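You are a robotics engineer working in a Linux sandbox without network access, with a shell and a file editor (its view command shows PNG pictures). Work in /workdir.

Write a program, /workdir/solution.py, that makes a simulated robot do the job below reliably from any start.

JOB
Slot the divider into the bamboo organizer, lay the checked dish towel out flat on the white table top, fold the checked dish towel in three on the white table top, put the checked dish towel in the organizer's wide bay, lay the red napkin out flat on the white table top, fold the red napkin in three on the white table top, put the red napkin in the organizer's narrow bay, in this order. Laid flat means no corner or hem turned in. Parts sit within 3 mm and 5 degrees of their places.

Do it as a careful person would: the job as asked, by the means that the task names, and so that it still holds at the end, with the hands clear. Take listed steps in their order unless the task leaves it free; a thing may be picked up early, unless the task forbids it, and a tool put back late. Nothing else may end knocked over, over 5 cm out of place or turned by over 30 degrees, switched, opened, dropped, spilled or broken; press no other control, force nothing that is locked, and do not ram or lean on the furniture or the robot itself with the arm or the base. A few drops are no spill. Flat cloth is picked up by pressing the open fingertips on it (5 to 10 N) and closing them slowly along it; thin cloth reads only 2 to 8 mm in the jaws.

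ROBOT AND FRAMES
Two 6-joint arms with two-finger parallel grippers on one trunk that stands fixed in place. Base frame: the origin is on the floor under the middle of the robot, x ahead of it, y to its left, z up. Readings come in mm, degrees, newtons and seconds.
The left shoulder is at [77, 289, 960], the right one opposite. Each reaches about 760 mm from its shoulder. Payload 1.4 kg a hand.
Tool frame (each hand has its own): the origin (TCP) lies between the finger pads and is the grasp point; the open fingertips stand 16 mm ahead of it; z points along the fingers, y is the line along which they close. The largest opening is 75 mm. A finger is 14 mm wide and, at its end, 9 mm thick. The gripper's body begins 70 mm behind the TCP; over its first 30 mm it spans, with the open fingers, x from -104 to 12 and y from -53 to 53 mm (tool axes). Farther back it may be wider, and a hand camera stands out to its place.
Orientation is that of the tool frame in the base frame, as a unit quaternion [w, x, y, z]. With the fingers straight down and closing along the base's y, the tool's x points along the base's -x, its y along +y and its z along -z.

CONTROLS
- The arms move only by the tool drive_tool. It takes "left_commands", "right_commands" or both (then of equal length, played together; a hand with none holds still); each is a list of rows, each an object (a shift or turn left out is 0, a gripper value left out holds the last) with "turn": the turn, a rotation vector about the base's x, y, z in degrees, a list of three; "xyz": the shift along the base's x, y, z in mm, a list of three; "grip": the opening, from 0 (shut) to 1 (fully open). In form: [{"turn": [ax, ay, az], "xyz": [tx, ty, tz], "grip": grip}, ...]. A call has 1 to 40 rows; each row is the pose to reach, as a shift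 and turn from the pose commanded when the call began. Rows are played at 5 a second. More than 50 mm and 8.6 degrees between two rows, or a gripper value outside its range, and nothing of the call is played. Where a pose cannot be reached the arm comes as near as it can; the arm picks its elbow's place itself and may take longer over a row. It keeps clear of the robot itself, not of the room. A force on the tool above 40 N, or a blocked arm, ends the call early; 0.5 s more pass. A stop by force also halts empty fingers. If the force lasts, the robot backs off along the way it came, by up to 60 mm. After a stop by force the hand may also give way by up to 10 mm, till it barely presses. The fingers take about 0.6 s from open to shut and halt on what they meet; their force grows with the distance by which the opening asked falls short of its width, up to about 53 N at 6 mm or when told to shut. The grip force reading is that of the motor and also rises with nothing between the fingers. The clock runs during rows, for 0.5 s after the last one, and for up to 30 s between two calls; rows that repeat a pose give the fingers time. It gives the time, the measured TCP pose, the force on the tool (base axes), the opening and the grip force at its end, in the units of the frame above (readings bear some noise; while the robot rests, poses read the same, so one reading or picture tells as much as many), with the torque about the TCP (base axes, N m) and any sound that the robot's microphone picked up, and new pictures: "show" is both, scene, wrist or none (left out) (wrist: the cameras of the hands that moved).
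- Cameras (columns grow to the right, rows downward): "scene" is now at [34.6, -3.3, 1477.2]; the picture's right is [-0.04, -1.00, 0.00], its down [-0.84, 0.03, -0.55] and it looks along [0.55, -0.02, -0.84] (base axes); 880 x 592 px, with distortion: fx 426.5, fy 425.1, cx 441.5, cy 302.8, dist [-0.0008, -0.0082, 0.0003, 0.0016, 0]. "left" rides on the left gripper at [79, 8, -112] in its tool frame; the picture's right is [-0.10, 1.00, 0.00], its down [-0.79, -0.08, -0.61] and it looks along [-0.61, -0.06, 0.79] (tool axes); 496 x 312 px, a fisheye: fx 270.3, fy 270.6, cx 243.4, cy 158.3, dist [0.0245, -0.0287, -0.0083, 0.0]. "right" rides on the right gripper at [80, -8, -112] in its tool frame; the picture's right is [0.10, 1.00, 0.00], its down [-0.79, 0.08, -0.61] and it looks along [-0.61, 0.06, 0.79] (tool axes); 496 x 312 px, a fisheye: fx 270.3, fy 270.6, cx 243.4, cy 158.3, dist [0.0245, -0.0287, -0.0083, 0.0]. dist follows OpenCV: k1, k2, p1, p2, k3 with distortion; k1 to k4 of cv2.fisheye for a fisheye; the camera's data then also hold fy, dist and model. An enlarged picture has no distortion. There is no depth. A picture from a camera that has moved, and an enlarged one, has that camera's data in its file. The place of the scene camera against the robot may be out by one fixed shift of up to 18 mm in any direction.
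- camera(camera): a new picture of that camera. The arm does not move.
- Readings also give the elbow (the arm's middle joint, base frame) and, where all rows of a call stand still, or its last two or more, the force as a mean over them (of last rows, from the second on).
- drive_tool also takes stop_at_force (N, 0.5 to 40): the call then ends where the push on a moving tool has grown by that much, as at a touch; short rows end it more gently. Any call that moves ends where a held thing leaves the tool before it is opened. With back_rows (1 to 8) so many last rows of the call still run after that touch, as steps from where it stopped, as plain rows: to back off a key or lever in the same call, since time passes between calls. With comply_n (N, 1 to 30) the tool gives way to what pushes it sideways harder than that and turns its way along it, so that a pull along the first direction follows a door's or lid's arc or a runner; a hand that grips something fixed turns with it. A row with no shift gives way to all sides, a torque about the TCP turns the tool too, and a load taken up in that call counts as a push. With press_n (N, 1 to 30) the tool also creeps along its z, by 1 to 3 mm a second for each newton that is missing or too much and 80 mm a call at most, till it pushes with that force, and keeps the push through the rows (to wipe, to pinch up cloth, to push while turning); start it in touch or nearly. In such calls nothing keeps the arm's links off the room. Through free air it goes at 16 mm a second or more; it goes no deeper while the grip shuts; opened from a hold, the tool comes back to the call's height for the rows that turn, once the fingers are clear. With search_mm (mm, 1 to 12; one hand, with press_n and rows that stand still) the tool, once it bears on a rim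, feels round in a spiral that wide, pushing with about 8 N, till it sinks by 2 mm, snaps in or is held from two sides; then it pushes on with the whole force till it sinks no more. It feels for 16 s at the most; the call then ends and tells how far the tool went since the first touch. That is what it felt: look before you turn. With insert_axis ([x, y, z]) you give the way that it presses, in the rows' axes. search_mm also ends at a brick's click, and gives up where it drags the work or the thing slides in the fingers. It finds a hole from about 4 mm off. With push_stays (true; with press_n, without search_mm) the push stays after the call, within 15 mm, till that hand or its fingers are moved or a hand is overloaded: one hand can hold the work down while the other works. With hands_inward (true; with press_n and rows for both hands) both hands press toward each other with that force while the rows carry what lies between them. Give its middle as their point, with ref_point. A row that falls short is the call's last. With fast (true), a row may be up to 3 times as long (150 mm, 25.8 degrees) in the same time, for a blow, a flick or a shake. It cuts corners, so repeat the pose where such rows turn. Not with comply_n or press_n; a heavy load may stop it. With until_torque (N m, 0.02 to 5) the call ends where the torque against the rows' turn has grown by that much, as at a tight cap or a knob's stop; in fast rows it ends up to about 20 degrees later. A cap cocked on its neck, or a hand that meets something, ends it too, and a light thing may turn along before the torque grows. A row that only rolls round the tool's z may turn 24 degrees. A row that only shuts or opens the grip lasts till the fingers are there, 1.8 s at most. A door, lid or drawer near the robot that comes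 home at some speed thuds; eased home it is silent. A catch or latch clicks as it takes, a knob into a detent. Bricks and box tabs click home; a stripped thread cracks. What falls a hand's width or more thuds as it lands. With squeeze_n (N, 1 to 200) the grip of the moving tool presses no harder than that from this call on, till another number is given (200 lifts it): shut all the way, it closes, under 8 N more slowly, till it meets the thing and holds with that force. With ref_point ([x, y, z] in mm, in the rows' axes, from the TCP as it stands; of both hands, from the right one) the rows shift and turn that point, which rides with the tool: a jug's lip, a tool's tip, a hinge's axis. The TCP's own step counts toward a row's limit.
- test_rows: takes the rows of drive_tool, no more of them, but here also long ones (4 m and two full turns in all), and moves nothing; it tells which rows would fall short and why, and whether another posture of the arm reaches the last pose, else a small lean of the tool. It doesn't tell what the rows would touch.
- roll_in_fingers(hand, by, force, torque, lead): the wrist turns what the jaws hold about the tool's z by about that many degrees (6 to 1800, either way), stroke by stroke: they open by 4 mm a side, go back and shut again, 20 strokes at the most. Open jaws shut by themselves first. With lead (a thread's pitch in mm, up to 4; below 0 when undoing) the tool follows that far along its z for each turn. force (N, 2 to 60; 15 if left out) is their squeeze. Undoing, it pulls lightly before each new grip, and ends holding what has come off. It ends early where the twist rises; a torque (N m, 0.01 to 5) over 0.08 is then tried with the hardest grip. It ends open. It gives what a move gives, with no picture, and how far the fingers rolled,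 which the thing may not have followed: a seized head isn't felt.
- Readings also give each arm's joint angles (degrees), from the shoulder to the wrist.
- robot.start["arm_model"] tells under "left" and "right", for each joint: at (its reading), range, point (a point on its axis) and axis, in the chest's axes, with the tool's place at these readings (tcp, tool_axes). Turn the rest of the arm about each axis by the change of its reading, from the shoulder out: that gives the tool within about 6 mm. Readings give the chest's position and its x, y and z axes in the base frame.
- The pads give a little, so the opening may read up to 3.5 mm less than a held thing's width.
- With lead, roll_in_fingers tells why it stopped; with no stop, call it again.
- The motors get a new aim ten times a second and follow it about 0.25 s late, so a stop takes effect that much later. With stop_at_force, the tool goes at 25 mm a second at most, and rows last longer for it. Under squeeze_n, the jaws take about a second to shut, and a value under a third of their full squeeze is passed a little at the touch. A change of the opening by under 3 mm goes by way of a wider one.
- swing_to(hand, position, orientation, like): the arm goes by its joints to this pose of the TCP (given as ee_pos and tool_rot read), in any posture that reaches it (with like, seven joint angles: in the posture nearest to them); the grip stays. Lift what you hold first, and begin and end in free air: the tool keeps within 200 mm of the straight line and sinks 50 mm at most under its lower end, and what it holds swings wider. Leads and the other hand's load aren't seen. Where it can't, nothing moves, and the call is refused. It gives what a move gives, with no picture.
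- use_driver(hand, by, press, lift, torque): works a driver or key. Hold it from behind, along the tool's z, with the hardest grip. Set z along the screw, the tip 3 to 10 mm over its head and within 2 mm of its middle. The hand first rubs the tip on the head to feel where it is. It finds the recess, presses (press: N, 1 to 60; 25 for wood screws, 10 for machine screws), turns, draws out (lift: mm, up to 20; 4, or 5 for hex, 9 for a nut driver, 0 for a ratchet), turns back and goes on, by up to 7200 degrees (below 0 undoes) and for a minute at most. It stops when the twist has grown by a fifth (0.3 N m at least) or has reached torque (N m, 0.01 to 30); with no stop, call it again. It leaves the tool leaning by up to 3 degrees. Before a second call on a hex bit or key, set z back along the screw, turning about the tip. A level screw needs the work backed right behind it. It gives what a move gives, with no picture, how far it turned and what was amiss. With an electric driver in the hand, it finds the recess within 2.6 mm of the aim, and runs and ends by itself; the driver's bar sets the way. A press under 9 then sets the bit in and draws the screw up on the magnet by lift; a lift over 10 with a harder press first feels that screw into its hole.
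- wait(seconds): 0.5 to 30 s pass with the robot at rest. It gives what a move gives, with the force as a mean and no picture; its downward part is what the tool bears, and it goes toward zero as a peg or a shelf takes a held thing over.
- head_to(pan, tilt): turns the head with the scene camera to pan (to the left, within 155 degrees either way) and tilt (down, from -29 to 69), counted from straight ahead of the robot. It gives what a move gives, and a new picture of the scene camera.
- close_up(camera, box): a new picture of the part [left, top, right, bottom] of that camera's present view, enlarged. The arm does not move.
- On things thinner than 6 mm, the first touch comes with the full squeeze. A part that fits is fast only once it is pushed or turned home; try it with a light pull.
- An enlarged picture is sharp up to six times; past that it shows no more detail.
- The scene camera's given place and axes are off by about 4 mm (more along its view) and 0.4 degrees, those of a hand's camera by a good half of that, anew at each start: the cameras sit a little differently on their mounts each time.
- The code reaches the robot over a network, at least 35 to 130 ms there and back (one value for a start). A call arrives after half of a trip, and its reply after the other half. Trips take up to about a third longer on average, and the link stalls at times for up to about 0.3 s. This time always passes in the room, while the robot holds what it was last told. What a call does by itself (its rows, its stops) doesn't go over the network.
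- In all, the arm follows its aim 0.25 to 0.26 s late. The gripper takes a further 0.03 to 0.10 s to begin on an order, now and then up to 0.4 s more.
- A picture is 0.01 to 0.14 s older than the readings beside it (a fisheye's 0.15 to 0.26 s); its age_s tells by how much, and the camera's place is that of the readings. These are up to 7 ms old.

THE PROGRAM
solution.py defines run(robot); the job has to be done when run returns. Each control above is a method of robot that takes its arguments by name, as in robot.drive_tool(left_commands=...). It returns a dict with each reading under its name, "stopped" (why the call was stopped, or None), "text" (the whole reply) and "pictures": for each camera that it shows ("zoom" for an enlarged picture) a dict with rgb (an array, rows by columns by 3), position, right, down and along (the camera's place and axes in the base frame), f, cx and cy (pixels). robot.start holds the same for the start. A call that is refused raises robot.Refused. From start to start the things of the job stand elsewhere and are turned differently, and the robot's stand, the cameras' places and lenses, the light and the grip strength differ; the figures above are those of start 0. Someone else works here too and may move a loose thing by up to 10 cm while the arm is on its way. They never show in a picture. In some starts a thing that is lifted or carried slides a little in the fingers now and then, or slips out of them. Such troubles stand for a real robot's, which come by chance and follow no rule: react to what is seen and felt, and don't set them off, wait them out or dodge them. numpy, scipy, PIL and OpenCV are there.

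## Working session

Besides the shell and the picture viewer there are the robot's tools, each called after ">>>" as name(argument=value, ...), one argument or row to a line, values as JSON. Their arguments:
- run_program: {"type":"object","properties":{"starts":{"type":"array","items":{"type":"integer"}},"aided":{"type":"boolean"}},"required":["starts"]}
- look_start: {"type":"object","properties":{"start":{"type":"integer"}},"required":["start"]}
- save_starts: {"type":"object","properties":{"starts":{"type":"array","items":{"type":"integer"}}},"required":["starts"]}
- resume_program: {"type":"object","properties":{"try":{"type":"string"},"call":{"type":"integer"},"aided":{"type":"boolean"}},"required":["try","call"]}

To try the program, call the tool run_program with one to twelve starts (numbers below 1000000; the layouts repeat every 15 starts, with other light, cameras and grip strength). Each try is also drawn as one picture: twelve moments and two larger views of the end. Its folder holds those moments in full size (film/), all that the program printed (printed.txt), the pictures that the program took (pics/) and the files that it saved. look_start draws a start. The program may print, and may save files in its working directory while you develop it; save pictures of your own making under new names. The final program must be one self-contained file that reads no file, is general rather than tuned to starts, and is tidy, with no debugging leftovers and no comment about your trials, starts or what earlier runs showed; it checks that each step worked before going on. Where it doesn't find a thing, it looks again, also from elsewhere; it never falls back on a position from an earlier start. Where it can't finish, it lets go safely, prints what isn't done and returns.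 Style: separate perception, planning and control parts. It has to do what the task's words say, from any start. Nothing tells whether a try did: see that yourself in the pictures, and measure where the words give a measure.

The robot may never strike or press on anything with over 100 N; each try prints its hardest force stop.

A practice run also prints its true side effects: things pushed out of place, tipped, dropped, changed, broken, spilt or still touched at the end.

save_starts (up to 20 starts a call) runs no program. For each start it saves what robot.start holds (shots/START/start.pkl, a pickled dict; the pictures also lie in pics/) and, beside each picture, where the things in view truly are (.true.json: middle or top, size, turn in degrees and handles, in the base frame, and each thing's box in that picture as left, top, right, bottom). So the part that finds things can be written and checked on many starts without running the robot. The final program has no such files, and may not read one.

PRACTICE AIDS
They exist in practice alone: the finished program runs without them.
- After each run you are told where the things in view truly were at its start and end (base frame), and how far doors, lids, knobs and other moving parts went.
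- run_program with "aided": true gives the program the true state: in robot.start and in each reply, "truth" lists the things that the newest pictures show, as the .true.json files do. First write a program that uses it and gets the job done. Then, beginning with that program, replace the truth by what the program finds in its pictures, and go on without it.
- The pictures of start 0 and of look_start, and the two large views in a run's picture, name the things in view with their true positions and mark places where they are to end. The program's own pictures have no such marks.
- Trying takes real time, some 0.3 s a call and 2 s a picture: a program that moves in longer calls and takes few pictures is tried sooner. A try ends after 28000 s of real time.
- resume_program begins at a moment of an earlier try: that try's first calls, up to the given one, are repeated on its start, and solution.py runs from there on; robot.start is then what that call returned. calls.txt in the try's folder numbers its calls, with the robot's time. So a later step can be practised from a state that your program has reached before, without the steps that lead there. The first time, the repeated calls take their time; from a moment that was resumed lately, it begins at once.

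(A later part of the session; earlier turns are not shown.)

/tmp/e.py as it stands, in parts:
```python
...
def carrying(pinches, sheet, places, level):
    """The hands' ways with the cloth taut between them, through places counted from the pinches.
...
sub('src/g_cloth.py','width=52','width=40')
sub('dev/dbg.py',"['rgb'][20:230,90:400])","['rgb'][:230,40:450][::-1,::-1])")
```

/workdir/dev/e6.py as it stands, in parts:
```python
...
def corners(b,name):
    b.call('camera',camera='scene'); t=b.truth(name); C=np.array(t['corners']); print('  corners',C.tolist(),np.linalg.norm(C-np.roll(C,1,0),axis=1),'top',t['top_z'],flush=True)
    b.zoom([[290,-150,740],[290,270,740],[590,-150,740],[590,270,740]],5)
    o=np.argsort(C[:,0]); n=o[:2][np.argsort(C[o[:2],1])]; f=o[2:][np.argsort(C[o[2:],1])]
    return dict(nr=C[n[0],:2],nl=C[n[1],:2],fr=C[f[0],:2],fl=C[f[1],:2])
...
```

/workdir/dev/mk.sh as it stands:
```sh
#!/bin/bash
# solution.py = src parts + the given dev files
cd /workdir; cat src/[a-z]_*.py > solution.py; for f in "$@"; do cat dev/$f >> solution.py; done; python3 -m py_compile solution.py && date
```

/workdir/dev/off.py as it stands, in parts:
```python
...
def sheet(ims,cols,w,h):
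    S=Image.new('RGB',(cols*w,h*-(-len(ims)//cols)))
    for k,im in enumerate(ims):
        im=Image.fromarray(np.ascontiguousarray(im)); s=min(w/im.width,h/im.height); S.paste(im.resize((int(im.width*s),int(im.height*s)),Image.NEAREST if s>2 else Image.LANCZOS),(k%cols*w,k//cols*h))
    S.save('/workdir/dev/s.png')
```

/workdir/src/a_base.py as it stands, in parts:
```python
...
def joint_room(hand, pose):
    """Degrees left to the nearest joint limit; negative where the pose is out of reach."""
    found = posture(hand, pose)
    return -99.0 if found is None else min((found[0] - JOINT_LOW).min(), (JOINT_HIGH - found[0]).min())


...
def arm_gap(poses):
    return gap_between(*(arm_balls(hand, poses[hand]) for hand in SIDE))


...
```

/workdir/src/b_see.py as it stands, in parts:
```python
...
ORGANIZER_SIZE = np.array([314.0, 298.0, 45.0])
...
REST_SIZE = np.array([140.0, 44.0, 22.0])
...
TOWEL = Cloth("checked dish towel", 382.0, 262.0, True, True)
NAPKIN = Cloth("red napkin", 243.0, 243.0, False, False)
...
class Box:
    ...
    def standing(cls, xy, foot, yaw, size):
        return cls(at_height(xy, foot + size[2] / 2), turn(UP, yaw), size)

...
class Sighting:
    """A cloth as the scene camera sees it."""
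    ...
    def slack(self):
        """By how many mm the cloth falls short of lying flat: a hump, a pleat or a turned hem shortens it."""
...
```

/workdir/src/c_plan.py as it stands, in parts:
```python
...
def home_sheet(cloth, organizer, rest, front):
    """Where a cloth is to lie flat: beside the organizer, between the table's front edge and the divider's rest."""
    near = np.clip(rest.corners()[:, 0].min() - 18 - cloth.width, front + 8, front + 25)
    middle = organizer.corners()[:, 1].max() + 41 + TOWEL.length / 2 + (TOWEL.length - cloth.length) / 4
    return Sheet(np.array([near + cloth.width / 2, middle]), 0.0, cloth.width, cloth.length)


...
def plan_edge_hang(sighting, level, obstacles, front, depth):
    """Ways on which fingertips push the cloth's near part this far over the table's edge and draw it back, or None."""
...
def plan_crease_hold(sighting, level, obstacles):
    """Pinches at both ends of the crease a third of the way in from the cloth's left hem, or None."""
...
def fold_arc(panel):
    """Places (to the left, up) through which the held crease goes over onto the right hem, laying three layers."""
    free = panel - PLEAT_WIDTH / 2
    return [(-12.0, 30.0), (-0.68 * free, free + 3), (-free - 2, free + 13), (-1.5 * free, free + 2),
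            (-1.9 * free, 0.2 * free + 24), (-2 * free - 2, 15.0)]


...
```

```bash
cd /workdir && cp -r src /workdir/dev/src_040 && sed -i "s#('src/#('#; s#('dev/dbg.py'#('../dev/dbg.py'#" /tmp/e.py && python3 /tmp/e.py && dev/mk.sh dbg.py y6.py && cat dev/lg.sh dev/sh.py dev/zc.py dev/hp.py dev/off.py && ls runs | tail -12 && ls runs/040_start1
```

```text
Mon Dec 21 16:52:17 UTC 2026
#!/bin/bash
# lg.sh run regex [starts]
r=$1; x=$2; shift 2; cd /workdir/runs
for d in ${@:-$(ls -d ${r}_start* | sed 's/.*start//' | sort -n)}; do echo "== $d"; grep -v '^\s' ${r}_start$d/log.txt | grep -E "$x" | sed 's/(\[ *485 -322 *762\]), 0, 0, (\[740 785\])/O/; s/(\[/[/g; s/\])/]/g; s/  */ /g' | cut -c1-${W:-175}; done
import sys,glob,os,re
from PIL import Image, ImageDraw
# sh.py run regex cols cellw cellh [starts]  -> one row group per start
run,rx,cols,w,h=sys.argv[1],sys.argv[2],*map(int,sys.argv[3:6]); starts=sys.argv[6:]
dirs=[f'/workdir/runs/{run}_start{s}' for s in starts] or sorted(glob.glob(f'/workdir/runs/{run}_start*'),key=lambda d:int(d.split('start')[1]))
cells=[]
for d in dirs:
    fs=[f for f in sorted(glob.glob(d+'/d*.jpg')) if re.search(rx,os.path.basename(f))]
    a,b=(os.environ.get('R','0:999').split(':')); fs=fs[int(a):int(b) if b else None]
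    cells+=fs+([None]*(-len(fs)%cols) if not os.environ.get('PACK') else [])
S=Image.new('RGB',(cols*w,h*((len(cells)+cols-1)//cols))); D=ImageDraw.Draw(S)
for k,f in enumerate(cells):
    if not f: continue
    im=Image.open(f); s=min(w/im.width,h/im.height); S.paste(im.resize((int(im.width*s),int(im.height*s)),Image.LANCZOS),(k%cols*w,k//cols*h))
    t=f.split('start')[1].split('/')[0]+' '+os.path.basename(f)[5:-4]; D.rectangle([k%cols*w,k//cols*h,k%cols*w+6*len(t),k//cols*h+11],fill=0); D.text((k%cols*w+1,k//cols*h),t,fill=(0,255,0))
S.save('/workdir/dev/s.png'); print(S.size)
import sys,glob,re,json,os
import numpy as np
from PIL import Image, ImageDraw
# zc.py run box(l,t,r,b fractions) cols w  start:lookindex ...   -> crops of the program's zoom pictures that belong to 'look' images
run=sys.argv[1]; box=list(map(float,sys.argv[2].split(','))); cols,w=int(sys.argv[3]),int(sys.argv[4]); cells=[]
for a in sys.argv[5:]:
    s,ns=a.split(':'); d=f'/workdir/runs/{run}_start{s}'
    calls=[l.split() for l in open(d+'/calls.txt') if l[0].isdigit()]; zs=[int(c[0]) for c in calls if c[-1]=='close_up']; fs=sorted(glob.glob(d+'/pics/*zoom.png'))
    for n in ns.split(','):
        im=Image.open(fs[zs.index(int(n))]); W,H=im.size; cells.append((f'{s}:{n}',im.crop((box[0]*W,box[1]*H,box[2]*W,box[3]*H))))
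h=int(w*cells[0][1].height/cells[0][1].width); S=Image.new('RGB',(cols*w,h*-(-len(cells)//cols))); D=ImageDraw.Draw(S)
for k,(t,im) in enumerate(cells): S.paste(im.resize((w,h),Image.LANCZOS),(k%cols*w,k//cols*h)); D.text((k%cols*w+2,k//cols*h),t,fill=(0,255,0))
S.save('/workdir/dev/s.png')
import sys,glob
from PIL import Image, ImageDraw
# hp.py run cols w start:call,...   -> the hand/scene pictures taken by these 'camera' calls
run=sys.argv[1]; cols,w=int(sys.argv[2]),int(sys.argv[3]); cells=[]
for a in sys.argv[4:]:
    s,ns=a.split(':'); d=f'/workdir/runs/{run}_start{s}'
    calls=[l.split() for l in open(d+'/calls.txt') if l[0].isdigit()]; zs=[int(c[0]) for c in calls if c[-1] in('close_up','camera','head_to')]
    fs=[f for f in sorted(glob.glob(d+'/pics/*.png')) if not f.split('/')[-1].startswith('000')]
    assert len(fs)==len(zs),(len(fs),len(zs))
    for n in ns.split(','): cells.append((f'{s}:{n}',Image.open(fs[zs.index(int(n))])))
h=int(w*cells[0][1].height/cells[0][1].width); S=Image.new('RGB',(cols*w,h*-(-len(cells)//cols))); D=ImageDraw.Draw(S)
for k,(t,im) in enumerate(cells): S.paste(im.resize((w,h),Image.LANCZOS),(k%cols*w,k//cols*h)); D.text((k%cols*w+2,k//cols*h),t,fill=(0,255,0))
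S.save('/workdir/dev/s.png')
import glob,json,os,pickle
from PIL import Image
src=''.join(open(f'/workdir/src/{n}').read() for n in sorted(os.listdir('/workdir/src')) if n[0] in 'abc' and n.endswith('.py')); exec(src)
np.set_printoptions(precision=1,suppress=True,linewidth=220)
def load(f):
    d=json.load(open(f.replace('.png','.json'))); d['rgb']=np.array(Image.open(f).convert('RGB')); return Picture(d)
def zoom_of(run,s,n):
    d=f'/workdir/runs/{run}_start{s}'; zs=[int(l.split()[0]) for l in open(d+'/calls.txt') if l.strip().endswith('close_up')]
    return load(sorted(glob.glob(d+'/pics/*zoom.png'))[zs.index(n)])
def level_of(run,s):
    for l in open(f'/workdir/runs/{run}_start{s}/log.txt'):
        if 'survey' in l: return 740+float(l.split('[')[2].split(']')[0].split()[2])
def looks(run,s,tag='lookc'):
    return [int(f.split('_')[-2]) for f in sorted(glob.glob(f'/workdir/runs/{run}_start{s}/d*{tag}.jpg'))]
def view_of(run,s,n,h=1):
    p=zoom_of(run,s,n); z=level_of(run,s)+h; r=p.rays([[0,0],[879,0],[0,586],[879,586]]); q=p.origin+r*((z-p.origin[2])/r[:,2])[:,None]
    return p,TopView(p,q.min(0),q.max(0),z)
def top_rgb(pic,v):
    px=pic.project(v.points).astype(np.float32); return cv2.remap(pic.rgb,px[...,0],px[...,1],cv2.INTER_LINEAR).astype(np.uint8)
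def sheet(ims,cols,w,h):
    S=Image.new('RGB',(cols*w,h*-(-len(ims)//cols)))
    for k,im in enumerate(ims):
        im=Image.fromarray(np.ascontiguousarray(im)); s=min(w/im.width,h/im.height); S.paste(im.resize((int(im.width*s),int(im.height*s)),Image.NEAREST if s>2 else Image.LANCZOS),(k%cols*w,k//cols*h))
    S.save('/workdir/dev/s.png')
038_start28
038_start31
038_start37
038_start46
038_start56
038_start7
040_start1
040_start26
040_start28
040_start3
040_start48
040_start7
calls.txt
d001_47_lookc.jpg
d002_62_lookc.jpg
d003_77_lookc.jpg
d004_158_lookc.jpg
d005_226_lookc.jpg
film
film.png
log.txt
pics
printed.txt
rec.pkl
solution.py
```

```bash
cd /workdir && cat > dev/t45.py <<'E'
exec(open('dev/off.py').read())
org=Box.standing([485,-322],740,0,ORGANIZER_SIZE); rest=Box.standing([680,0],740,90,REST_SIZE); obs=[org,rest]
for cloth in (TOWEL,NAPKIN):
    home=home_sheet(cloth,org,rest,295); print(home)
    c=home.corners(); line=np.vstack([np.linspace(c[i],c[(i+1)%4],100) for i in range(4)])
    s=Sighting(cloth,None,line); print(s.sheet,s.slack())
    for depth,skew in ((95,0),(120,0),(125,28),(150,28),(125,-28)):
        w=plan_edge_hang(s,home,740,obs,295,depth,skew); print(depth,skew,w and {h:(w[h][0].tip,w[h][5].tip,w[h][-1].tip) for h in w})
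    p=plan_crease_hold(s,740,obs); print({h:(q.spot,q.yaw,q.pitch) for h,q in p.items()})
    rise,over=fold_arc(s.sheet.span/3); w=carrying(p,s.sheet,rise+over,740)
    for i in range(len(rise+over)):
        P={h:w[h][i] for h in w}; print(i,{h:(P[h].tip,round(np.degrees(np.arcsin(P[h].rot[2,1]))),round(joint_room(h,P[h]))) for h in P},round(arm_gap(P)))
E
python3 dev/t45.py
```

```text
Sheet(centre=array([451.,  59.]), yaw=0.0, depth=262.0, span=382.0)
Sheet(centre=array([451.,  59.]), yaw=np.float64(-1.5908633618514466e-14), depth=np.float64(262.0), span=np.float64(382.0)) 0.008877362226314744
95 0 {'left': (array([419.9, 229. , 740. ]), array([317.8, 228.7, 740. ]), array([427.9, 229.1, 740. ])), 'right': (array([ 419.4, -109.7,  740. ]), array([ 317., -109.,  740.]), array([ 427.4, -109.7,  740. ]))}
120 0 {'left': (array([444.9, 229.1, 740. ]), array([317.8, 228.7, 740. ]), array([452.9, 229.1, 740. ])), 'right': (array([ 444.5, -109.8,  740. ]), array([ 317., -109.,  740.]), array([ 452.5, -109.8,  740. ]))}
125 28 {'left': (array([449.9, 229.1, 740. ]), array([317.7, 208.3, 740. ]), array([457.9, 229.1, 740. ])), 'right': (array([ 449.5, -109.8,  740. ]), array([478. , -89.7, 740. ]), array([ 457.5, -109.8,  740. ]))}
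150 28 {'left': (array([474.9, 229.2, 740. ]), array([317.7, 208.3, 740. ]), array([482.9, 229.2, 740. ])), 'right': (array([ 474.5, -109.9,  740. ]), array([478. , -89.7, 740. ]), array([ 482.6, -109.9,  740. ]))}
125 -28 {'left': (array([449.9, 229.1, 740. ]), array([478.4, 208.9, 740. ]), array([457.9, 229.1, 740. ])), 'right': (array([ 449.5, -109.8,  740. ]), array([316.9, -88.8, 740. ]), array([ 457.5, -109.8,  740. ]))}
{'left': (array([572. , 122.7]), np.float64(-1.5908633618514466e-14), np.float64(26.0)), 'right': (array([336. , 122.7]), np.float64(-1.5908633618514466e-14), np.float64(26.0))}
0 {'left': (array([574. , 122.7, 770. ]), 0, 40), 'right': (array([334. , 122.7, 770. ]), 0, 43)} 42
1 {'left': (array([574. , 122.7, 852.3]), -3, 33), 'right': (array([334. , 122.7, 852.3]), 0, 28)} 26
2 {'left': (array([574. ,  78.9, 852.3]), -7, 28), 'right': (array([334. ,  78.9, 852.3]), 5, 44)} 26
3 {'left': (array([574. ,  31.3, 841.3]), -6, 14), 'right': (array([334. ,  31.3, 841.3]), 15, 63)} 43
4 {'left': (array([574. ,  -8.5, 783.9]), -8, 11), 'right': (array([334. ,  -8.5, 783.9]), 25, 41)} 49
5 {'left': (array([574. , -20.4, 753. ]), -11, 15), 'right': (array([334. , -20.4, 753. ]), 28, 36)} 53
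Sheet(centre=array([441.5,  93.8]), yaw=0.0, depth=243.0, span=243.0)
Sheet(centre=array([441.5,  93.7]), yaw=np.float64(7.106414158193101e-15), depth=np.float64(242.99999999999994), span=np.float64(242.99999999999994)) 0.0002084424484110059
95 0 {'left': (array([419.8, 193.8, 740. ]), array([317.6, 193.3, 740. ]), array([427.8, 193.9, 740. ])), 'right': (array([418.9,  -4.6, 740. ]), array([316.3,  -4. , 740. ]), array([426.9,  -4.6, 740. ]))}
120 0 {'left': (array([444.8, 193.9, 740. ]), array([317.6, 193.3, 740. ]), array([452.8, 193.9, 740. ])), 'right': (array([444. ,  -4.7, 740. ]), array([316.3,  -4. , 740. ]), array([452. ,  -4.7, 740. ]))}
125 28 {'left': (array([449.8, 193.9, 740. ]), array([317.5, 181.3, 740. ]), array([457.8, 194. , 740. ])), 'right': (array([449. ,  -4.7, 740. ]), array([412.1,   7.4, 740. ]), array([457. ,  -4.8, 740. ]))}
150 28 {'left': (array([474.8, 194. , 740. ]), array([317.5, 181.3, 740. ]), array([482.9, 194. , 740. ])), 'right': (array([474.1,  -4.8, 740. ]), array([412.1,   7.4, 740. ]), array([482.1,  -4.9, 740. ]))}
125 -28 {'left': (array([449.8, 193.9, 740. ]), array([413. , 181.8, 740. ]), array([457.8, 194. , 740. ])), 'right': (array([449. ,  -4.7, 740. ]), array([316.2,   8. , 740. ]), array([457. ,  -4.8, 740. ]))}
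{'left': (array([553. , 134.2]), np.float64(7.106414158193101e-15), np.float64(32.0)), 'right': (array([336. , 134.2]), np.float64(7.106414158193101e-15), np.float64(26.0))}
0 {'left': (array([555. , 134.2, 770. ]), 0, 60), 'right': (array([334. , 134.2, 770. ]), 0, 39)} 28
1 {'left': (array([555. , 134.2, 806. ]), 0, 58), 'right': (array([334. , 134.2, 806. ]), 0, 34)} 28
2 {'left': (array([555., 110., 806.]), 5, 51), 'right': (array([334., 110., 806.]), 5, 48)} 28
3 {'left': (array([555. ,  85.5, 795. ]), 12, 40), 'right': (array([334. ,  85.5, 795. ]), 15, 62)} 25
4 {'left': (array([555. ,  64.3, 774.6]), 22, 22), 'right': (array([334. ,  64.3, 774.6]), 25, 55)} 23
5 {'left': (array([555.,  57., 753.]), 25, 15), 'right': (array([334.,  57., 753.]), 28, 50)} 24
```

>>> run_program(
  starts=[1,7,26,28,31,46],
  aided=true,
)

```text
start 1: the program ran to its end; ended at 375 s after 250 calls; force stops 0; side effects: none; picture: runs/041_start1/film.png
truly, at the start (base frame, mm): bamboo divider middle [677.0, 41.0, 772.0], turned -92.0 degrees; checked dish towel middle [470.0, 49.0, 759.0]; white table top top [635.0, -22.0, 740.0], turned 90.0 degrees; organizer's wide bay top [485.0, -261.0, 744.0], turned 0.0 degrees; red napkin middle [466.0, 353.0, 762.0]; organizer's narrow bay top [485.0, -407.0, 744.0], turned 0.0 degrees; bamboo organizer middle [485.0, -322.0, 762.0], turned 0.0 degrees
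truly, at the end (base frame, mm): bamboo divider middle [677.0, 41.0, 772.0], turned -92.0 degrees; checked dish towel middle [453.0, 47.0, 743.0]; white table top top [635.0, -22.0, 740.0], turned 90.0 degrees; organizer's wide bay top [485.0, -261.0, 744.0], turned 0.0 degrees; red napkin middle [467.0, 347.0, 760.0]; bamboo organizer middle [485.0, -322.0, 762.0], turned 0.0 degrees; slotted rest middle [677.0, 41.0, 751.0], turned -92.0 degrees
EXC

start 7: the program ran to its end; ended at 438 s after 290 calls; force stops 0; side effects: none; picture: runs/041_start7/film.png
truly, at the start (base frame, mm): bamboo divider middle [704.0, -12.0, 772.0], turned -117.0 degrees; checked dish towel middle [470.0, 49.0, 759.0]; white table top top [635.0, -22.0, 740.0], turned 90.0 degrees; organizer's wide bay top [485.0, -261.0, 744.0], turned 0.0 degrees; red napkin middle [466.0, 353.0, 762.0]; organizer's narrow bay top [485.0, -407.0, 744.0], turned 0.0 degrees; bamboo organizer middle [485.0, -322.0, 762.0], turned 0.0 degrees; slotted rest middle [704.0, -12.0, 751.0], turned -117.0 degrees
truly, at the end (base frame, mm): bamboo divider middle [704.0, -12.0, 772.0], turned -117.0 degrees; checked dish towel middle [453.0, 50.0, 743.0]; white table top top [635.0, -22.0, 740.0], turned 90.0 degrees; organizer's wide bay top [485.0, -261.0, 744.0], turned 0.0 degrees; red napkin middle [465.0, 352.0, 761.0]; bamboo organizer middle [485.0, -322.0, 762.0], turned 0.0 degrees; slotted rest middle [704.0, -12.0, 751.0], turned -117.0 degrees
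EXC

start 26: the program ran to its end; ended at 512 s after 319 calls; force stops 0; side effects: none; picture: runs/041_start26/film.png
truly, at the start (base frame, mm): bamboo divider middle [722.0, -64.0, 772.0], turned -88.0 degrees; checked dish towel middle [470.0, 49.0, 759.0]; white table top top [635.0, -22.0, 740.0], turned 90.0 degrees; organizer's wide bay top [485.0, -261.0, 744.0], turned 0.0 degrees; red napkin middle [466.0, 353.0, 762.0]; organizer's narrow bay top [485.0, -407.0, 744.0], turned 0.0 degrees; bamboo organizer middle [485.0, -322.0, 762.0], turned 0.0 degrees
truly, at the end (base frame, mm): bamboo divider middle [722.0, -64.0, 772.0], turned -88.0 degrees; checked dish towel middle [474.0, -247.0, 754.0]; white table top top [635.0, -22.0, 740.0], turned 90.0 degrees; organizer's wide bay top [485.0, -260.0, 744.0], turned 0.0 degrees; red napkin middle [475.0, -413.0, 749.0]; organizer's narrow bay top [485.0, -406.0, 744.0], turned 0.0 degrees; bamboo organizer middle [485.0, -322.0, 762.0], turned 0.0 degrees

start 28: the program ran to its end; ended at 369 s after 253 calls; force stops 0; side effects: none; picture: runs/041_start28/film.png
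truly, at the start (base frame, mm): bamboo divider middle [693.0, 2.0, 772.0], turned -64.0 degrees; checked dish towel middle [470.0, 50.0, 759.0]; white table top top [635.0, -22.0, 740.0], turned 90.0 degrees; organizer's wide bay top [485.0, -260.0, 744.0], turned 0.0 degrees; red napkin middle [466.0, 354.0, 762.0]; organizer's narrow bay top [485.0, -406.0, 744.0], turned 0.0 degrees; bamboo organizer middle [485.0, -322.0, 762.0], turned 0.0 degrees
truly, at the end (base frame, mm): bamboo divider middle [693.0, 2.0, 772.0], turned -64.0 degrees; checked dish towel middle [491.0, -243.0, 753.0]; white table top top [635.0, -22.0, 740.0], turned 90.0 degrees; organizer's wide bay top [485.0, -260.0, 744.0], turned 0.0 degrees; red napkin middle [441.0, 202.0, 747.0]; organizer's narrow bay top [485.0, -406.0, 744.0], turned 0.0 degrees; bamboo organizer middle [485.0, -322.0, 762.0], turned 0.0 degrees
EXC

start 31: the program ran to its end; ended at 405 s after 265 calls; force stops 0; side effects: none; picture: runs/041_start31/film.png
truly, at the start (base frame, mm): bamboo divider middle [677.0, 41.0, 772.0], turned -92.0 degrees; checked dish towel middle [470.0, 49.0, 759.0]; white table top top [635.0, -22.0, 740.0], turned 90.0 degrees; organizer's wide bay top [485.0, -261.0, 744.0], turned 0.0 degrees; red napkin middle [466.0, 353.0, 762.0]; organizer's narrow bay top [485.0, -407.0, 744.0], turned 0.0 degrees; bamboo organizer middle [485.0, -322.0, 762.0], turned 0.0 degrees
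truly, at the end (base frame, mm): bamboo divider middle [677.0, 41.0, 772.0], turned -92.0 degrees; checked dish towel middle [451.0, 58.0, 743.0]; white table top top [635.0, -22.0, 740.0], turned 90.0 degrees; organizer's wide bay top [485.0, -261.0, 744.0], turned 0.0 degrees; red napkin middle [464.0, 349.0, 761.0]; bamboo organizer middle [485.0, -322.0, 762.0], turned 0.0 degrees; slotted rest middle [677.0, 41.0, 751.0], turned -92.0 degrees
EXC

start 46: the program ran to its end; ended at 516 s after 321 calls; force stops 0; side effects: none; picture: runs/041_start46/film.png
truly, at the start (base frame, mm): bamboo divider middle [677.0, 41.0, 772.0], turned -92.0 degrees; checked dish towel middle [470.0, 49.0, 759.0]; white table top top [635.0, -22.0, 740.0], turned 90.0 degrees; organizer's wide bay top [485.0, -261.0, 744.0], turned 0.0 degrees; red napkin middle [466.0, 353.0, 762.0]; organizer's narrow bay top [485.0, -407.0, 744.0], turned 0.0 degrees; bamboo organizer middle [485.0, -322.0, 762.0], turned 0.0 degrees; slotted rest middle [677.0, 41.0, 751.0], turned -92.0 degrees
truly, at the end (base frame, mm): bamboo divider middle [677.0, 41.0, 772.0], turned -92.0 degrees; checked dish towel middle [473.0, -252.0, 752.0]; white table top top [635.0, -22.0, 740.0], turned 90.0 degrees; organizer's wide bay top [485.0, -260.0, 744.0], turned 0.0 degrees; red napkin middle [462.0, -375.0, 755.0]; organizer's narrow bay top [485.0, -406.0, 744.0], turned 0.0 degrees; bamboo organizer middle [485.0, -322.0, 762.0], turned 0.0 degrees
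```

```bash
cd /workdir && W=130 dev/lg.sh 041 '\] look|edge|SETB|pinched|\] top|\] end|Error' | sed 's/| true.*//; s/ t=[0-9]*//; s/cover //' && python3 dev/sh.py 041 'look' 12 160 150
```

```text
== 1
[47] look che 0.29 c [475.9 37.9] [129.3 194.8] yaw 18.54 slack inf fold 136.73 
[58] look che 0.78 c [483.2 24.5] [219.4 316.8] yaw -5.25 slack inf fold 187.44 
[73] look che 0.99 c [457. 60.7] [264.5 373.2] yaw 0.53 slack 18.29 fold 243.82 
[73] edge 28 [4, 1, 24, 15]
[85] look che 0.96 c [454.4 63.7] [259.5 371. ] yaw 4.01 slack 25.04 fold 241.65 
[85] edge 28 [40, 26, 26, 20]
[100] look che 0.97 c [457.6 62.1] [264.1 370.1] yaw 0.87 slack 17.89 fold 240.78 
[100] edge 28 [21, 3, 25, 14]
[112] look che 0.89 c [450.3 63.5] [247.8 364.3] yaw 4.34 slack inf fold 234.97 
[128] look che 0.91 c [447. 65.2] [252.6 366.3] yaw 4.56 slack inf fold 237.0 
[143] look che 0.99 c [459. 59.2] [264.9 376.3] yaw 1.13 slack 22.21 fold 246.94 
[143] edge 28 [13, 1, 32, 22]
[154] look che 0.97 c [454.3 60.7] [264.3 370.1] yaw 2.15 slack 18.78 fold 240.72 
[154] edge 28 [18, -1, 25, 22]
[165] look che 0.94 c [455.1 63.7] [255.8 371.5] yaw 3.82 slack inf fold 242.16 
[182] look che 1.0 c [449.3 67.4] [262.5 381.4] yaw 2.29 slack 20.28 fold 252.02 
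[182] edge 28 [22, 30, -4, -6]
[193] look che 0.99 c [456.7 62.1] [265.6 375.3] yaw 0.65 slack 14.47 fold 245.97 
[193] edge -28 [9, 0, 17, 26]
[208] look che 0.99 c [457.2 51.2] [261.3 378.9] yaw -5.75 slack 17.44 fold 249.59 
[208] edge -28 [30, 16, -2, -1]
[219] look che 0.96 c [452.6 54.4] [258. 375.6] yaw -3.08 slack 27.95 fold 246.23 
[219] edge 28 [48, 29, 3, -2]
[230] look che 0.96 c [458.5 67. ] [261.3 369.5] yaw 7.05 slack 38.38 fold 240.13 
[230] edge 28 [44, 49, 7, 5]
[242] look che 0.97 c [458.7 71.8] [262.5 372.7] yaw 1.62 slack 37.17 fold 243.33 
[242] edge -28 [42, 46, 1, 3]
[250] SETBACK the checked dish towel does not lie flat
[250] end real 862.63
== 7
[47] look che 0.29 c [474.6 39. ] [129.3 194.8] yaw 19.06 slack inf fold 136.67 
[63] look che 0.79 c [477.6 28.6] [221.7 323.6] yaw -4.01 slack inf fold 194.29 
[78] look che 0.98 c [452.2 64.3] [262.5 372. ] yaw 0.39 slack 18.91 fold 242.62 
[78] edge 28 [3, 2, 23, 16]
[93] look che 0.94 c [450.8 65. ] [257.1 369.7] yaw 4.55 slack 34.01 fold 240.39 
[93] edge 28 [52, 39, 26, 21]
[108] look che 0.97 c [456.9 60.9] [264.4 368.6] yaw -0.5 slack 20.11 fold 239.24 
[108] edge 28 [23, 3, 28, 17]
[123] look che 0.95 c [452.9 64.3] [258. 371.6] yaw 3.72 slack 40.34 fold 242.22 
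[123] edge 28 [53, 40, 19, 16]
[138] look che 0.99 c [455.7 64.1] [264.5 375.4] yaw -1.39 slack 15.08 fold 246.07 
[138] edge -28 [10, 0, 18, 25]
[153] look che 0.96 c [450. 53.] [258.1 374.6] yaw -6.7 slack 24.22 fold 245.3 
[153] edge -28 [44, 27, 5, 6]
[169] look che 0.93 c [449.5 55.1] [253.5 368.3] yaw -1.0 slack 28.34 fold 238.96 
[169] edge 0 [40, 7, 45, 11]
[186] look che 0.94 c [448.4 60.2] [252.9 374.1] yaw 0.97 slack 26.66 fold 244.8 
[186] edge 0 [36, 32, 5, 4]
[201] look che 0.94 c [450.1 57.1] [252.4 373.3] yaw -0.77 slack 26.3 fold 243.98 
[201] edge 0 [41, 29, 4, 4]
[217] look che 0.94 c [450.4 57.1] [253.2 373.7] yaw -0.71 slack 27.96 fold 244.41 
[217] edge 0 [35, 35, 6, 5]
[232] look che 0.93 c [449.6 58.2] [251.2 372.4] yaw -0.91 slack 28.02 fold 243.05 
[232] edge 0 [46, 28, 4, 3]
[248] look che 0.92 c [449.7 58.3] [249.7 371.5] yaw 1.11 slack 38.1 fold 242.18 
[248] edge 0 [42, 45, 6, 5]
[263] look che 0.92 c [450.6 55.6] [251.5 370.3] yaw -1.08 slack 29.71 fold 240.93 
[263] edge 0 [46, 33, 5, 5]
[278] look che 0.9 c [448. 56.7] [246.6 368.1] yaw -0.69 slack 36.87 fold 238.81 
[278] edge 0 [60, 38, 6, 6]
[290] SETBACK the checked dish towel does not lie flat
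[290] end real 1043.27
== 26
[48] look che 0.3 c [476.3 38.5] [130.2 198.6] yaw 19.41 slack inf fold 135.8 
[59] look che 0.78 c [481.5 24.6] [215.7 316. ] yaw -7.05 slack inf fold 186.63 
[74] look che 0.99 c [456.2 60.6] [265.4 373.9] yaw 0.48 slack 17.48 fold 244.52 
[74] edge 28 [4, 1, 26, 15]
[89] look che 0.95 c [452.5 64. ] [257.7 370.4] yaw 4.52 slack 35.2 fold 241.08 
[89] edge 28 [55, 39, 29, 19]
[104] look che 0.97 c [459.4 61.9] [264.4 370.4] yaw 0.14 slack 17.36 fold 241.08 
[104] edge 28 [28, 4, 27, 14]
[119] look che 0.9 c [450. 63.5] [249.4 366.8] yaw 5.02 slack inf fold 237.44 
[134] look che 0.98 c [451.7 76.9] [265.6 370.9] yaw -0.2 slack 21.69 fold 241.6 
[134] edge 28 [9, -2, 27, 19]
[149] look che 1.0 c [453.6 66.7] [266.9 376. ] yaw 1.03 slack 11.35 fold 246.67 
[163] look che 1.03 c [453.1 59.2] [266.6 385.3] yaw 1.41 slack 2.49 fold 256.01 
[174] pinched {'left': 2.9, 'right': 2.7}
[178] top [[313, 164, 741], [318, -56, 741], [585, -52, 741], [579, 169, 741]]
[181] end {'left': ([581.2, -17.7, 756.8], -14), 'right': ([338.5, -25.4, 755.8], 28)}
[188] look che 0.42 c [458.6 -2.1] [272.1 154. ] yaw -1.22 slack 232.46 fold 24.63 
[198] pinched {'right': 7.4}
[215] look red 0.3 c [476.6 332.5] [111.7 151.2] yaw 16.38 slack inf fold 135.33 
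[225] look red 0.6 c [433. 31.2] [153.2 224. ] yaw -38.07 slack inf fold 141.05 
[240] look red 0.97 c [449.9 95.8] [238.3 240.3] yaw 0.01 slack 9.16 fold 157.27 
[254] look red 0.98 c [442.1 92.4] [240.8 240.2] yaw 0.58 slack 7.97 fold 157.18 
[269] look red 0.98 c [442.3 95.4] [240.9 240.6] yaw -0.77 slack 5.17 fold 157.59 
[280] pinched {'left': 1.9, 'right': 2.0}
[284] top [[315, 147, 752], [313, 38, 741], [556, 15, 741], [556, 152, 741]]
[287] end {'left': ([553.5, 56.8, 755.1], 16), 'right': ([338.8, 61.3, 757.7], 27)}
[294] look red 0.37 c [444.9 62.4] [251.7 89.4] yaw -7.11 slack inf fold 7.69 
[304] pinched {'right': 3.9}
[319] end real 1189.75
== 28
[47] look che 0.3 c [474.8 41.9] [130.5 201.7] yaw 20.85 slack inf fold 135.46 
[62] look che 0.78 c [475.9 22.2] [216.7 311.9] yaw -8.4 slack inf fold 182.55 
[78] look che 0.99 c [451.6 64.3] [264.5 372.6] yaw -0.12 slack 18.76 fold 243.3 
[78] edge 28 [2, -1, 22, 15]
[94] look che 0.95 c [449.1 65.7] [258.9 369.5] yaw 4.39 slack 30.95 fold 240.13 
[94] edge 28 [48, 37, 25, 21]
[110] look che 0.97 c [453.4 63.3] [265.5 368.5] yaw 0.33 slack 15.31 fold 239.19 
[110] edge -28 [20, 0, 22, 23]
[125] look che 0.92 c [446. 56.] [251.6 369. ] yaw -8.45 slack inf fold 239.65 
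[141] look che 0.95 c [437.9 55.2] [256.4 371.7] yaw -5.07 slack inf fold 242.34 
[156] look che 1.02 c [443.4 65.7] [267.4 383.2] yaw -4.28 slack 4.54 fold 253.88 
[171] look che 1.03 c [447. 58.1] [267.3 385.6] yaw -0.4 slack 2.32 fold 256.23 
[182] pinched {'left': 2.7, 'right': 2.1}
[188] top [[320, 176, 741], [324, -58, 741], [590, -56, 741], [585, 144, 742]]
[191] end {'left': ([572.6, -25.3, 758.7], -8), 'right': ([329.1, -22. , 754.3], 28)}
[198] look che 0.39 c [454.8 9.2] [270.2 144.7] yaw -3.19 slack 243.1 fold 15.37 
[205] pinched {'right': 6.2}
[224] look red 0.3 c [480.4 339.3] [114.6 146.6] yaw 19.56 slack inf fold 132.44 
[238] look red 0.62 c [428.5 34.3] [154.5 235.3] yaw -31.1 slack inf fold 152.3 
[253] look red 0.61 c [447.9 189.8] [228.6 158.2] yaw 28.62 slack 97.03 fold 75.16 
[253] edge 0 [27, 8, 83, 98]
[253] SETBACK the red napkin is out of reach
[253] end real 942.18
== 31
[47] look che 0.3 c [477.1 38.8] [129.5 195.3] yaw 18.59 slack inf fold 136.51 
[58] look che 0.79 c [481.6 24.4] [220.3 320.3] yaw -5.32 slack inf fold 191.02 
[73] look che 0.98 c [455.8 63.9] [262.4 373.4] yaw 0.09 slack 19.69 fold 244.08 
[73] edge 28 [3, 0, 22, 18]
[84] look che 0.97 c [455.1 66.4] [261.2 373.8] yaw 3.5 slack 20.42 fold 244.43 
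[84] edge 28 [25, 8, 26, 20]
[99] look che 0.98 c [454.7 62.6] [265. 370.2] yaw 0.98 slack 18.62 fold 240.89 
[99] edge 28 [16, 2, 23, 18]
[110] look che 0.95 c [454.7 64.8] [258.2 370. ] yaw 3.99 slack 38.58 fold 240.68 
[110] edge 28 [58, 48, 25, 21]
[125] look che 0.97 c [458.8 61.8] [264.5 369. ] yaw 0.07 slack 17.71 fold 239.67 
[125] edge 28 [26, 4, 22, 17]
[136] look che 0.92 c [452.1 64.6] [253.5 368.9] yaw 4.56 slack inf fold 239.59 
[151] look che 0.95 c [449.3 67.9] [256.8 371.9] yaw 3.66 slack 37.62 fold 242.6 
[151] edge -28 [47, 51, 17, 19]
[162] look che 0.94 c [448.2 56.7] [255.1 372.4] yaw -1.36 slack 34.4 fold 243.04 
[162] edge 28 [55, 41, 19, 14]
[178] look che 0.98 c [458.7 66.2] [261.7 376.4] yaw 1.9 slack 31.2 fold 247.06 
[178] edge 28 [40, 38, 0, -2]
[193] look che 0.99 c [454.8 70.3] [261.8 379.1] yaw 1.54 slack 28.95 fold 249.73 
[193] edge -28 [35, 36, -6, -2]
[208] look che 0.95 c [455.9 54.1] [255.5 375.6] yaw -8.05 slack 35.68 fold 246.3 
[223] look che 0.99 c [447.1 54.7] [261.4 380. ] yaw -4.04 slack 22.43 fold 250.62 
[223] edge -28 [40, 25, -3, 2]
[238] look che 0.96 c [452.1 55.3] [256.6 374.4] yaw -2.66 slack 34.27 fold 245.07 
[238] edge 28 [60, 37, 5, 3]
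[253] look che 0.96 c [458.6 67.4] [260.2 372.5] yaw 7.24 slack 27.31 fold 243.12 
[253] edge -28 [36, 32, 9, 11]
[265] SETBACK the checked dish towel does not lie flat
[265] end real 994.71
== 46
[47] look che 0.29 c [477.1 39.1] [129.1 195.3] yaw 18.39 slack inf fold 136.92 
[58] look che 0.77 c [479.9 20. ] [209.3 309.2] yaw -9.39 slack inf fold 179.89 
[73] look che 0.98 c [453.5 67.5] [262.2 372.3] yaw 0.05 slack 17.33 fold 243.0 
[73] edge 28 [4, 3, 20, 16]
[84] look che 0.95 c [454.3 65.3] [259. 371.1] yaw 3.75 slack 27.61 fold 241.74 
[84] edge 28 [41, 33, 23, 18]
[95] look che 0.96 c [454.7 60.5] [263.9 367. ] yaw 0.96 slack 20.95 fold 237.65 
[95] edge -28 [15, 1, 22, 33]
[106] look che 0.92 c [452.4 51.3] [251.3 367.4] yaw -7.23 slack 36.51 fold 238.06 
[106] edge 0 [54, 44, 26, 18]
[121] look che 0.93 c [448.6 58.6] [252.9 370.8] yaw 0.89 slack 35.91 fold 241.5 
[121] edge 0 [52, 39, -2, -1]
[136] look che 0.96 c [450.7 54.9] [256.1 377. ] yaw -0.29 slack 26.37 fold 247.64 
[136] edge 28 [31, 33, 2, -1]
[151] look che 0.97 c [458.1 66.5] [260.9 373.8] yaw 0.35 slack 22.0 fold 244.51 
[151] edge -28 [29, 24, 16, 23]
[162] look che 0.93 c [453.2 51.9] [251.3 373.4] yaw -8.13 slack inf fold 244.05 
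[173] look che 1.0 c [460.8 61.1] [262.6 384.1] yaw -1.91 slack 6.96 fold 254.78 
[184] pinched {'left': 2.7, 'right': 2.7}
[188] top [[325, -46, 741], [585, -59, 741], [592, 157, 742], [327, 169, 741]]
[191] end {'left': ([579.1, -23.8, 757.9], -17), 'right': ([344.2, -15.4, 756. ], 28)}
[198] look che 0.41 c [464.1 8.7] [268.3 153.7] yaw -8.78 slack 235.12 fold 24.39 
[205] pinched {'right': 4.6}
[222] look red 0.29 c [481.4 341.4] [112.5 145.4] yaw 17.85 slack inf fold 134.47 
[233] look red 0.63 c [429.9 36.6] [159.3 233.6] yaw -28.39 slack inf fold 150.61 
[248] look red 0.95 c [452.2 94.7] [235.3 238.4] yaw -0.51 slack 11.07 fold 155.45 
[259] look red 0.97 c [442.2 91.7] [238.7 239. ] yaw 0.69 slack 7.43 fold 156.02 
[274] look red 0.98 c [444.3 101.6] [239.8 239.5] yaw -1.28 slack 3.52 fold 156.48 
[282] pinched {'left': 2.1, 'right': 2.2}
[286] top [[322, 164, 741], [320, 24, 741], [563, 14, 741], [559, 147, 741]]
[289] end {'left': ([554.8, 61.5, 756.9], 15), 'right': ([339.2, 66.9, 755.7], 27)}
[296] look red 0.37 c [447.8 65.5] [249.8 86.4] yaw -2.12 slack inf fold 7.56 
[306] pinched {'right': 13.9}
[321] end real 1255.22
(1920, 1800)
```

View /workdir/dev/s.png

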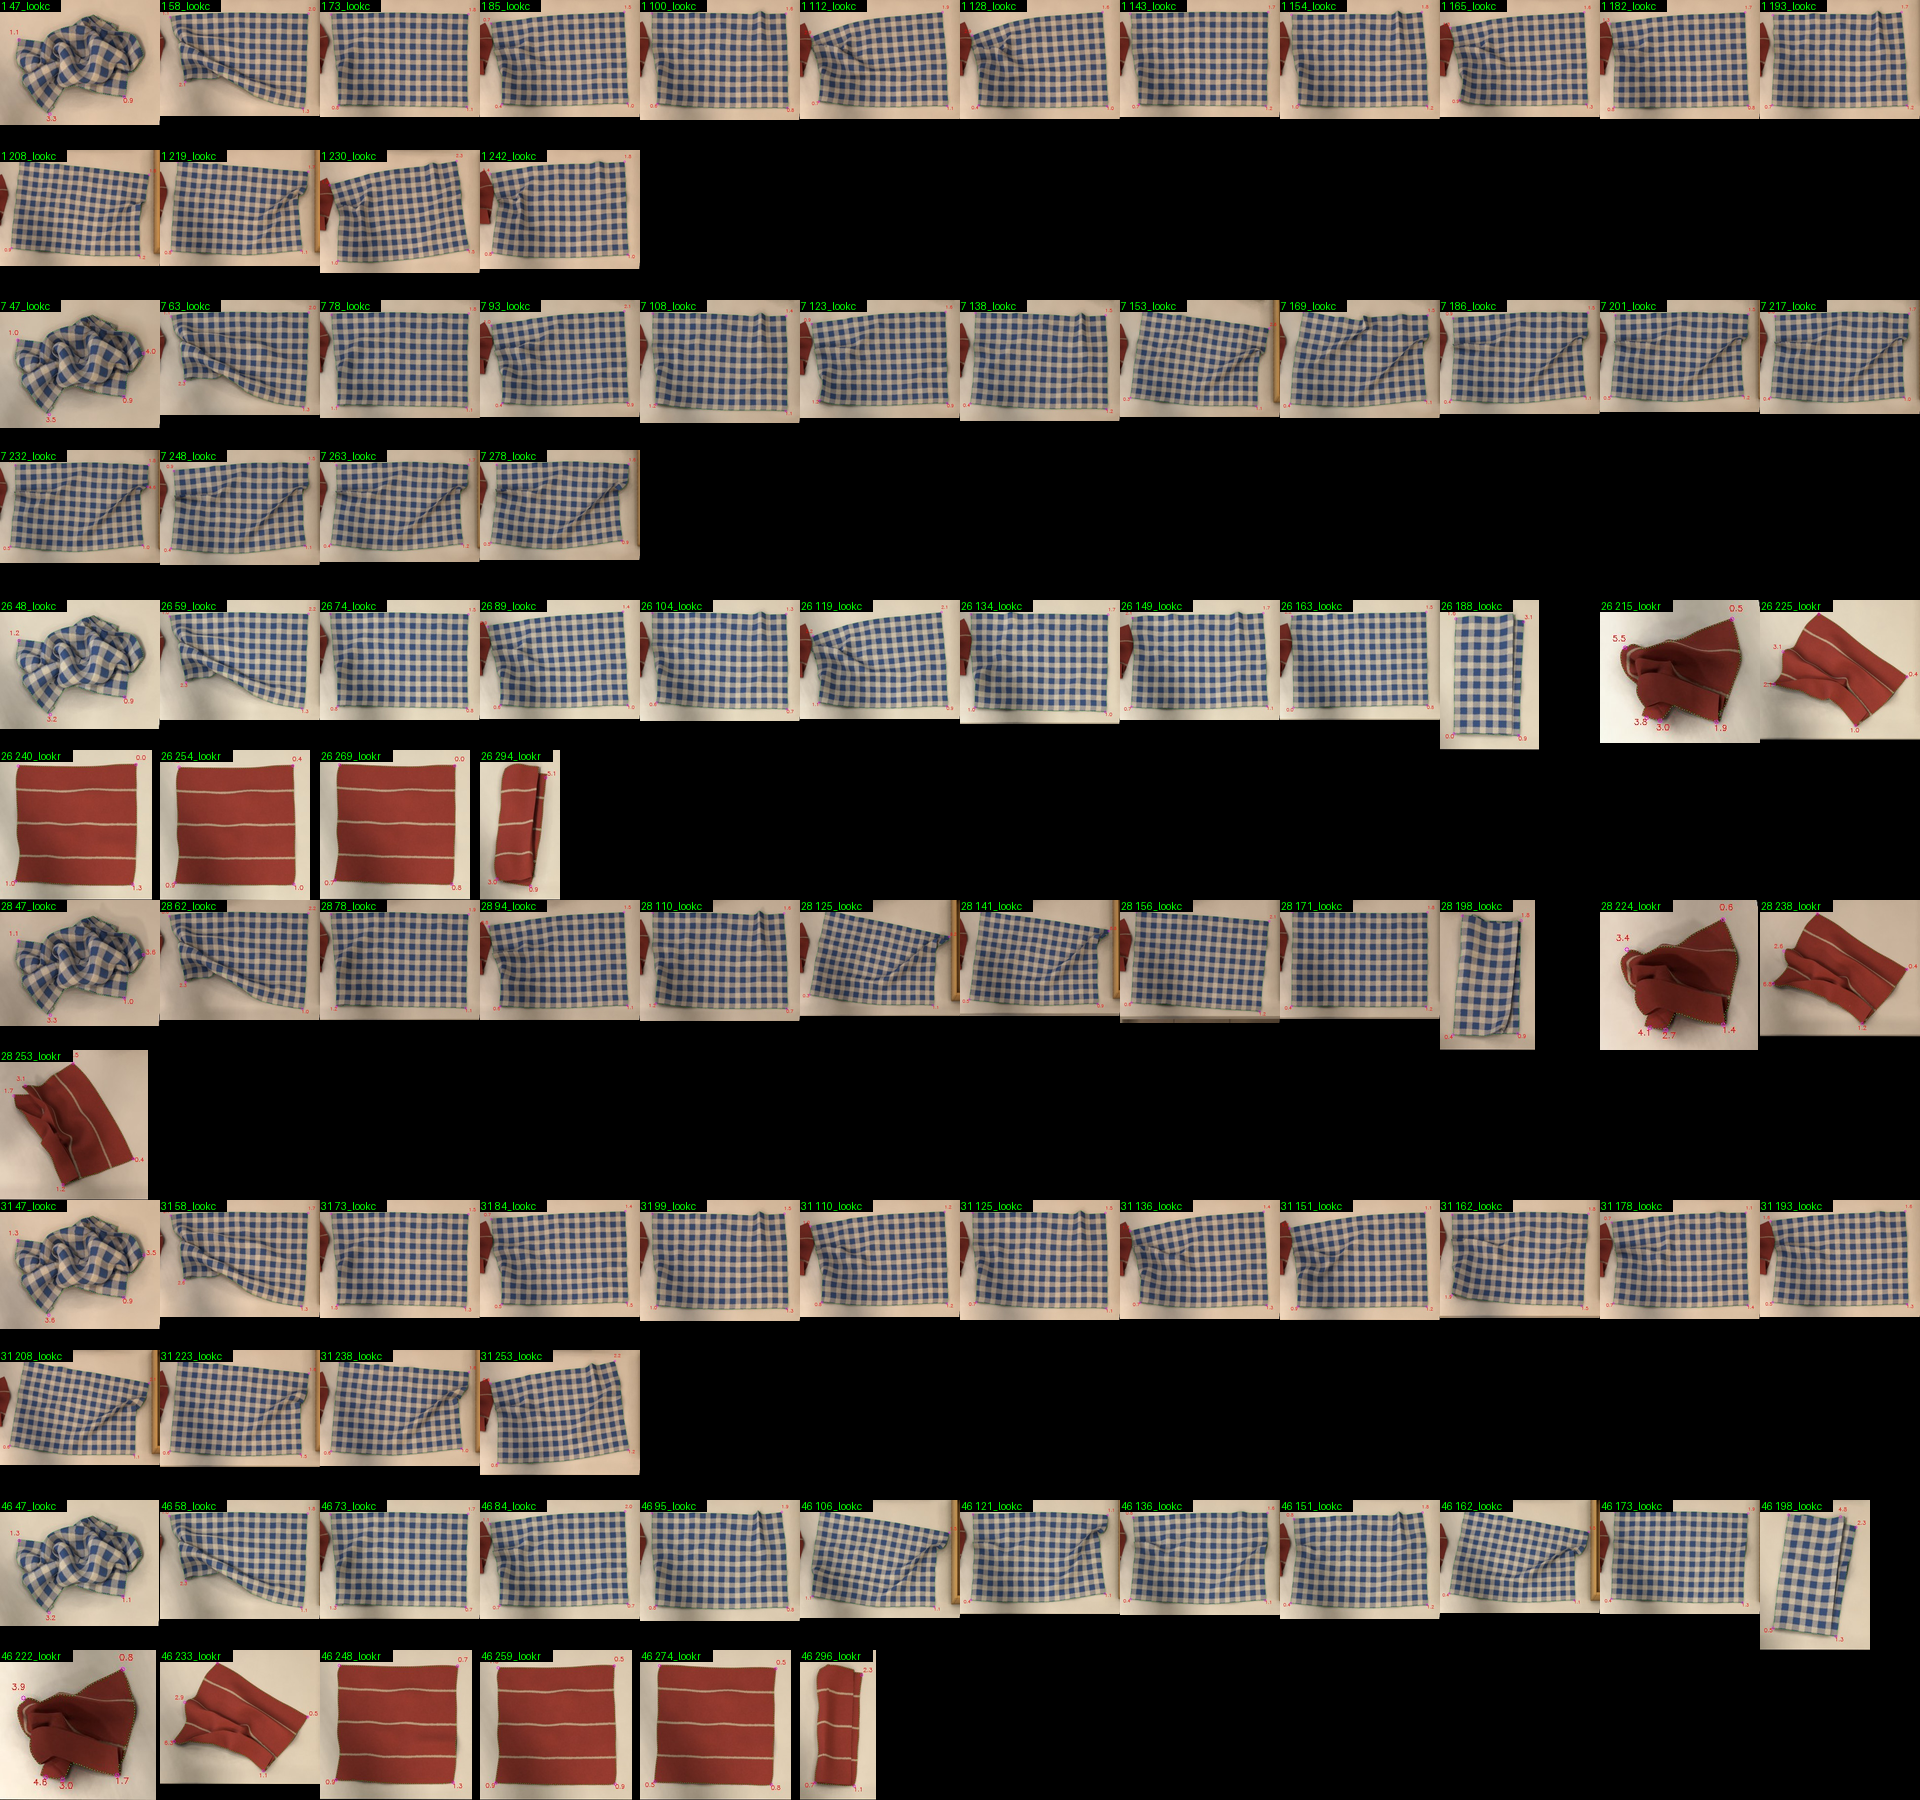

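```bash
cd /workdir && grep -h "look red" runs/041_start{26,46}/log.txt | sed 's/.*slack/slack/' ; grep -h "^\[[0-9]* t=[0-9]*\] {" runs/041_start{26,28,46}/log.txt | cut -c1-420; python3 dev/zc.py 041 0,0.05,0.45,1 4 450 1:73 26:74 28:78 46:73; cp dev/s.png dev/s1.png; python3 dev/sh.py 041 'pin|top|end|open|hang|over|done' 11 175 110 26 28 46
```

```text
slack inf fold 135.33 | true [[415, 400, 741], [403, 285, 743], [559, 266, 741], [500, 414, 742]] 803.0
slack inf fold 141.05 | true [[310, -6, 741], [420, -119, 741], [558, 74, 741], [394, 183, 764]] 773.0
slack 9.16 fold 157.27 | true [[337, 223, 741], [330, -17, 741], [573, -25, 741], [571, 214, 741]] 748.0
slack 7.97 fold 157.18 | true [[325, 220, 741], [322, -25, 741], [568, -26, 741], [563, 210, 741]] 747.0
slack 5.17 fold 157.59 | true [[327, 225, 741], [319, -19, 741], [565, -27, 741], [566, 212, 741]] 747.0
slack inf fold 7.69 | true [[316, 42, 741], [557, 4, 741], [564, 94, 745], [326, 111, 744]] 762.0
slack inf fold 134.47 | true [[414, 399, 741], [413, 285, 741], [568, 284, 741], [515, 414, 753]] 803.0
slack inf fold 150.61 | true [[310, -15, 741], [436, -113, 741], [558, 90, 741], [378, 188, 743]] 773.0
slack 11.07 fold 155.45 | true [[339, 219, 741], [334, -21, 741], [571, -30, 741], [573, 210, 741]] 749.0
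slack 7.43 fold 156.02 | true [[324, 216, 741], [322, -30, 741], [566, -29, 741], [562, 208, 741]] 747.0
slack 3.52 fold 156.48 | true [[321, -15, 741], [563, -25, 741], [570, 215, 741], [326, 227, 741]] 746.0
slack inf fold 7.56 | true [[322, 29, 741], [564, 12, 741], [565, 104, 749], [326, 115, 744]] 758.0
[213 t=335] {'name': 'checked dish towel', 'centre': [474.0, -247.0, 754.0], 'corners': [[346.0, -297.0, 746.0], [581.0, -339.0, 750.0], [598.0, -181.0, 746.0], [348.0, -181.0, 764.0]], 'top_z': 790.0}
[319 t=512] {'name': 'red napkin', 'centre': [475.0, -413.0, 749.0], 'corners': [[349.0, -383.0, 746.0], [359.0, -463.0, 746.0], [595.0, -443.0, 769.0], [587.0, -370.0, 762.0]], 'top_z': 776.0}
[222 t=318] {'name': 'checked dish towel', 'centre': [491.0, -243.0, 753.0], 'corners': [[353.0, -268.0, 753.0], [582.0, -349.0, 746.0], [619.0, -191.0, 746.0], [354.0, -181.0, 764.0]], 'top_z': 787.0}
[220 t=348] {'name': 'checked dish towel', 'centre': [473.0, -252.0, 752.0], 'corners': [[348.0, -309.0, 751.0], [602.0, -338.0, 756.0], [606.0, -192.0, 746.0], [342.0, -181.0, 760.0]], 'top_z': 779.0}
[321 t=516] {'name': 'red napkin', 'centre': [462.0, -375.0, 755.0], 'corners': [[353.0, -421.0, 746.0], [592.0, -457.0, 746.0], [582.0, -384.0, 746.0], [380.0, -308.0, 765.0]], 'top_z': 781.0}
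(1925, 550)
```

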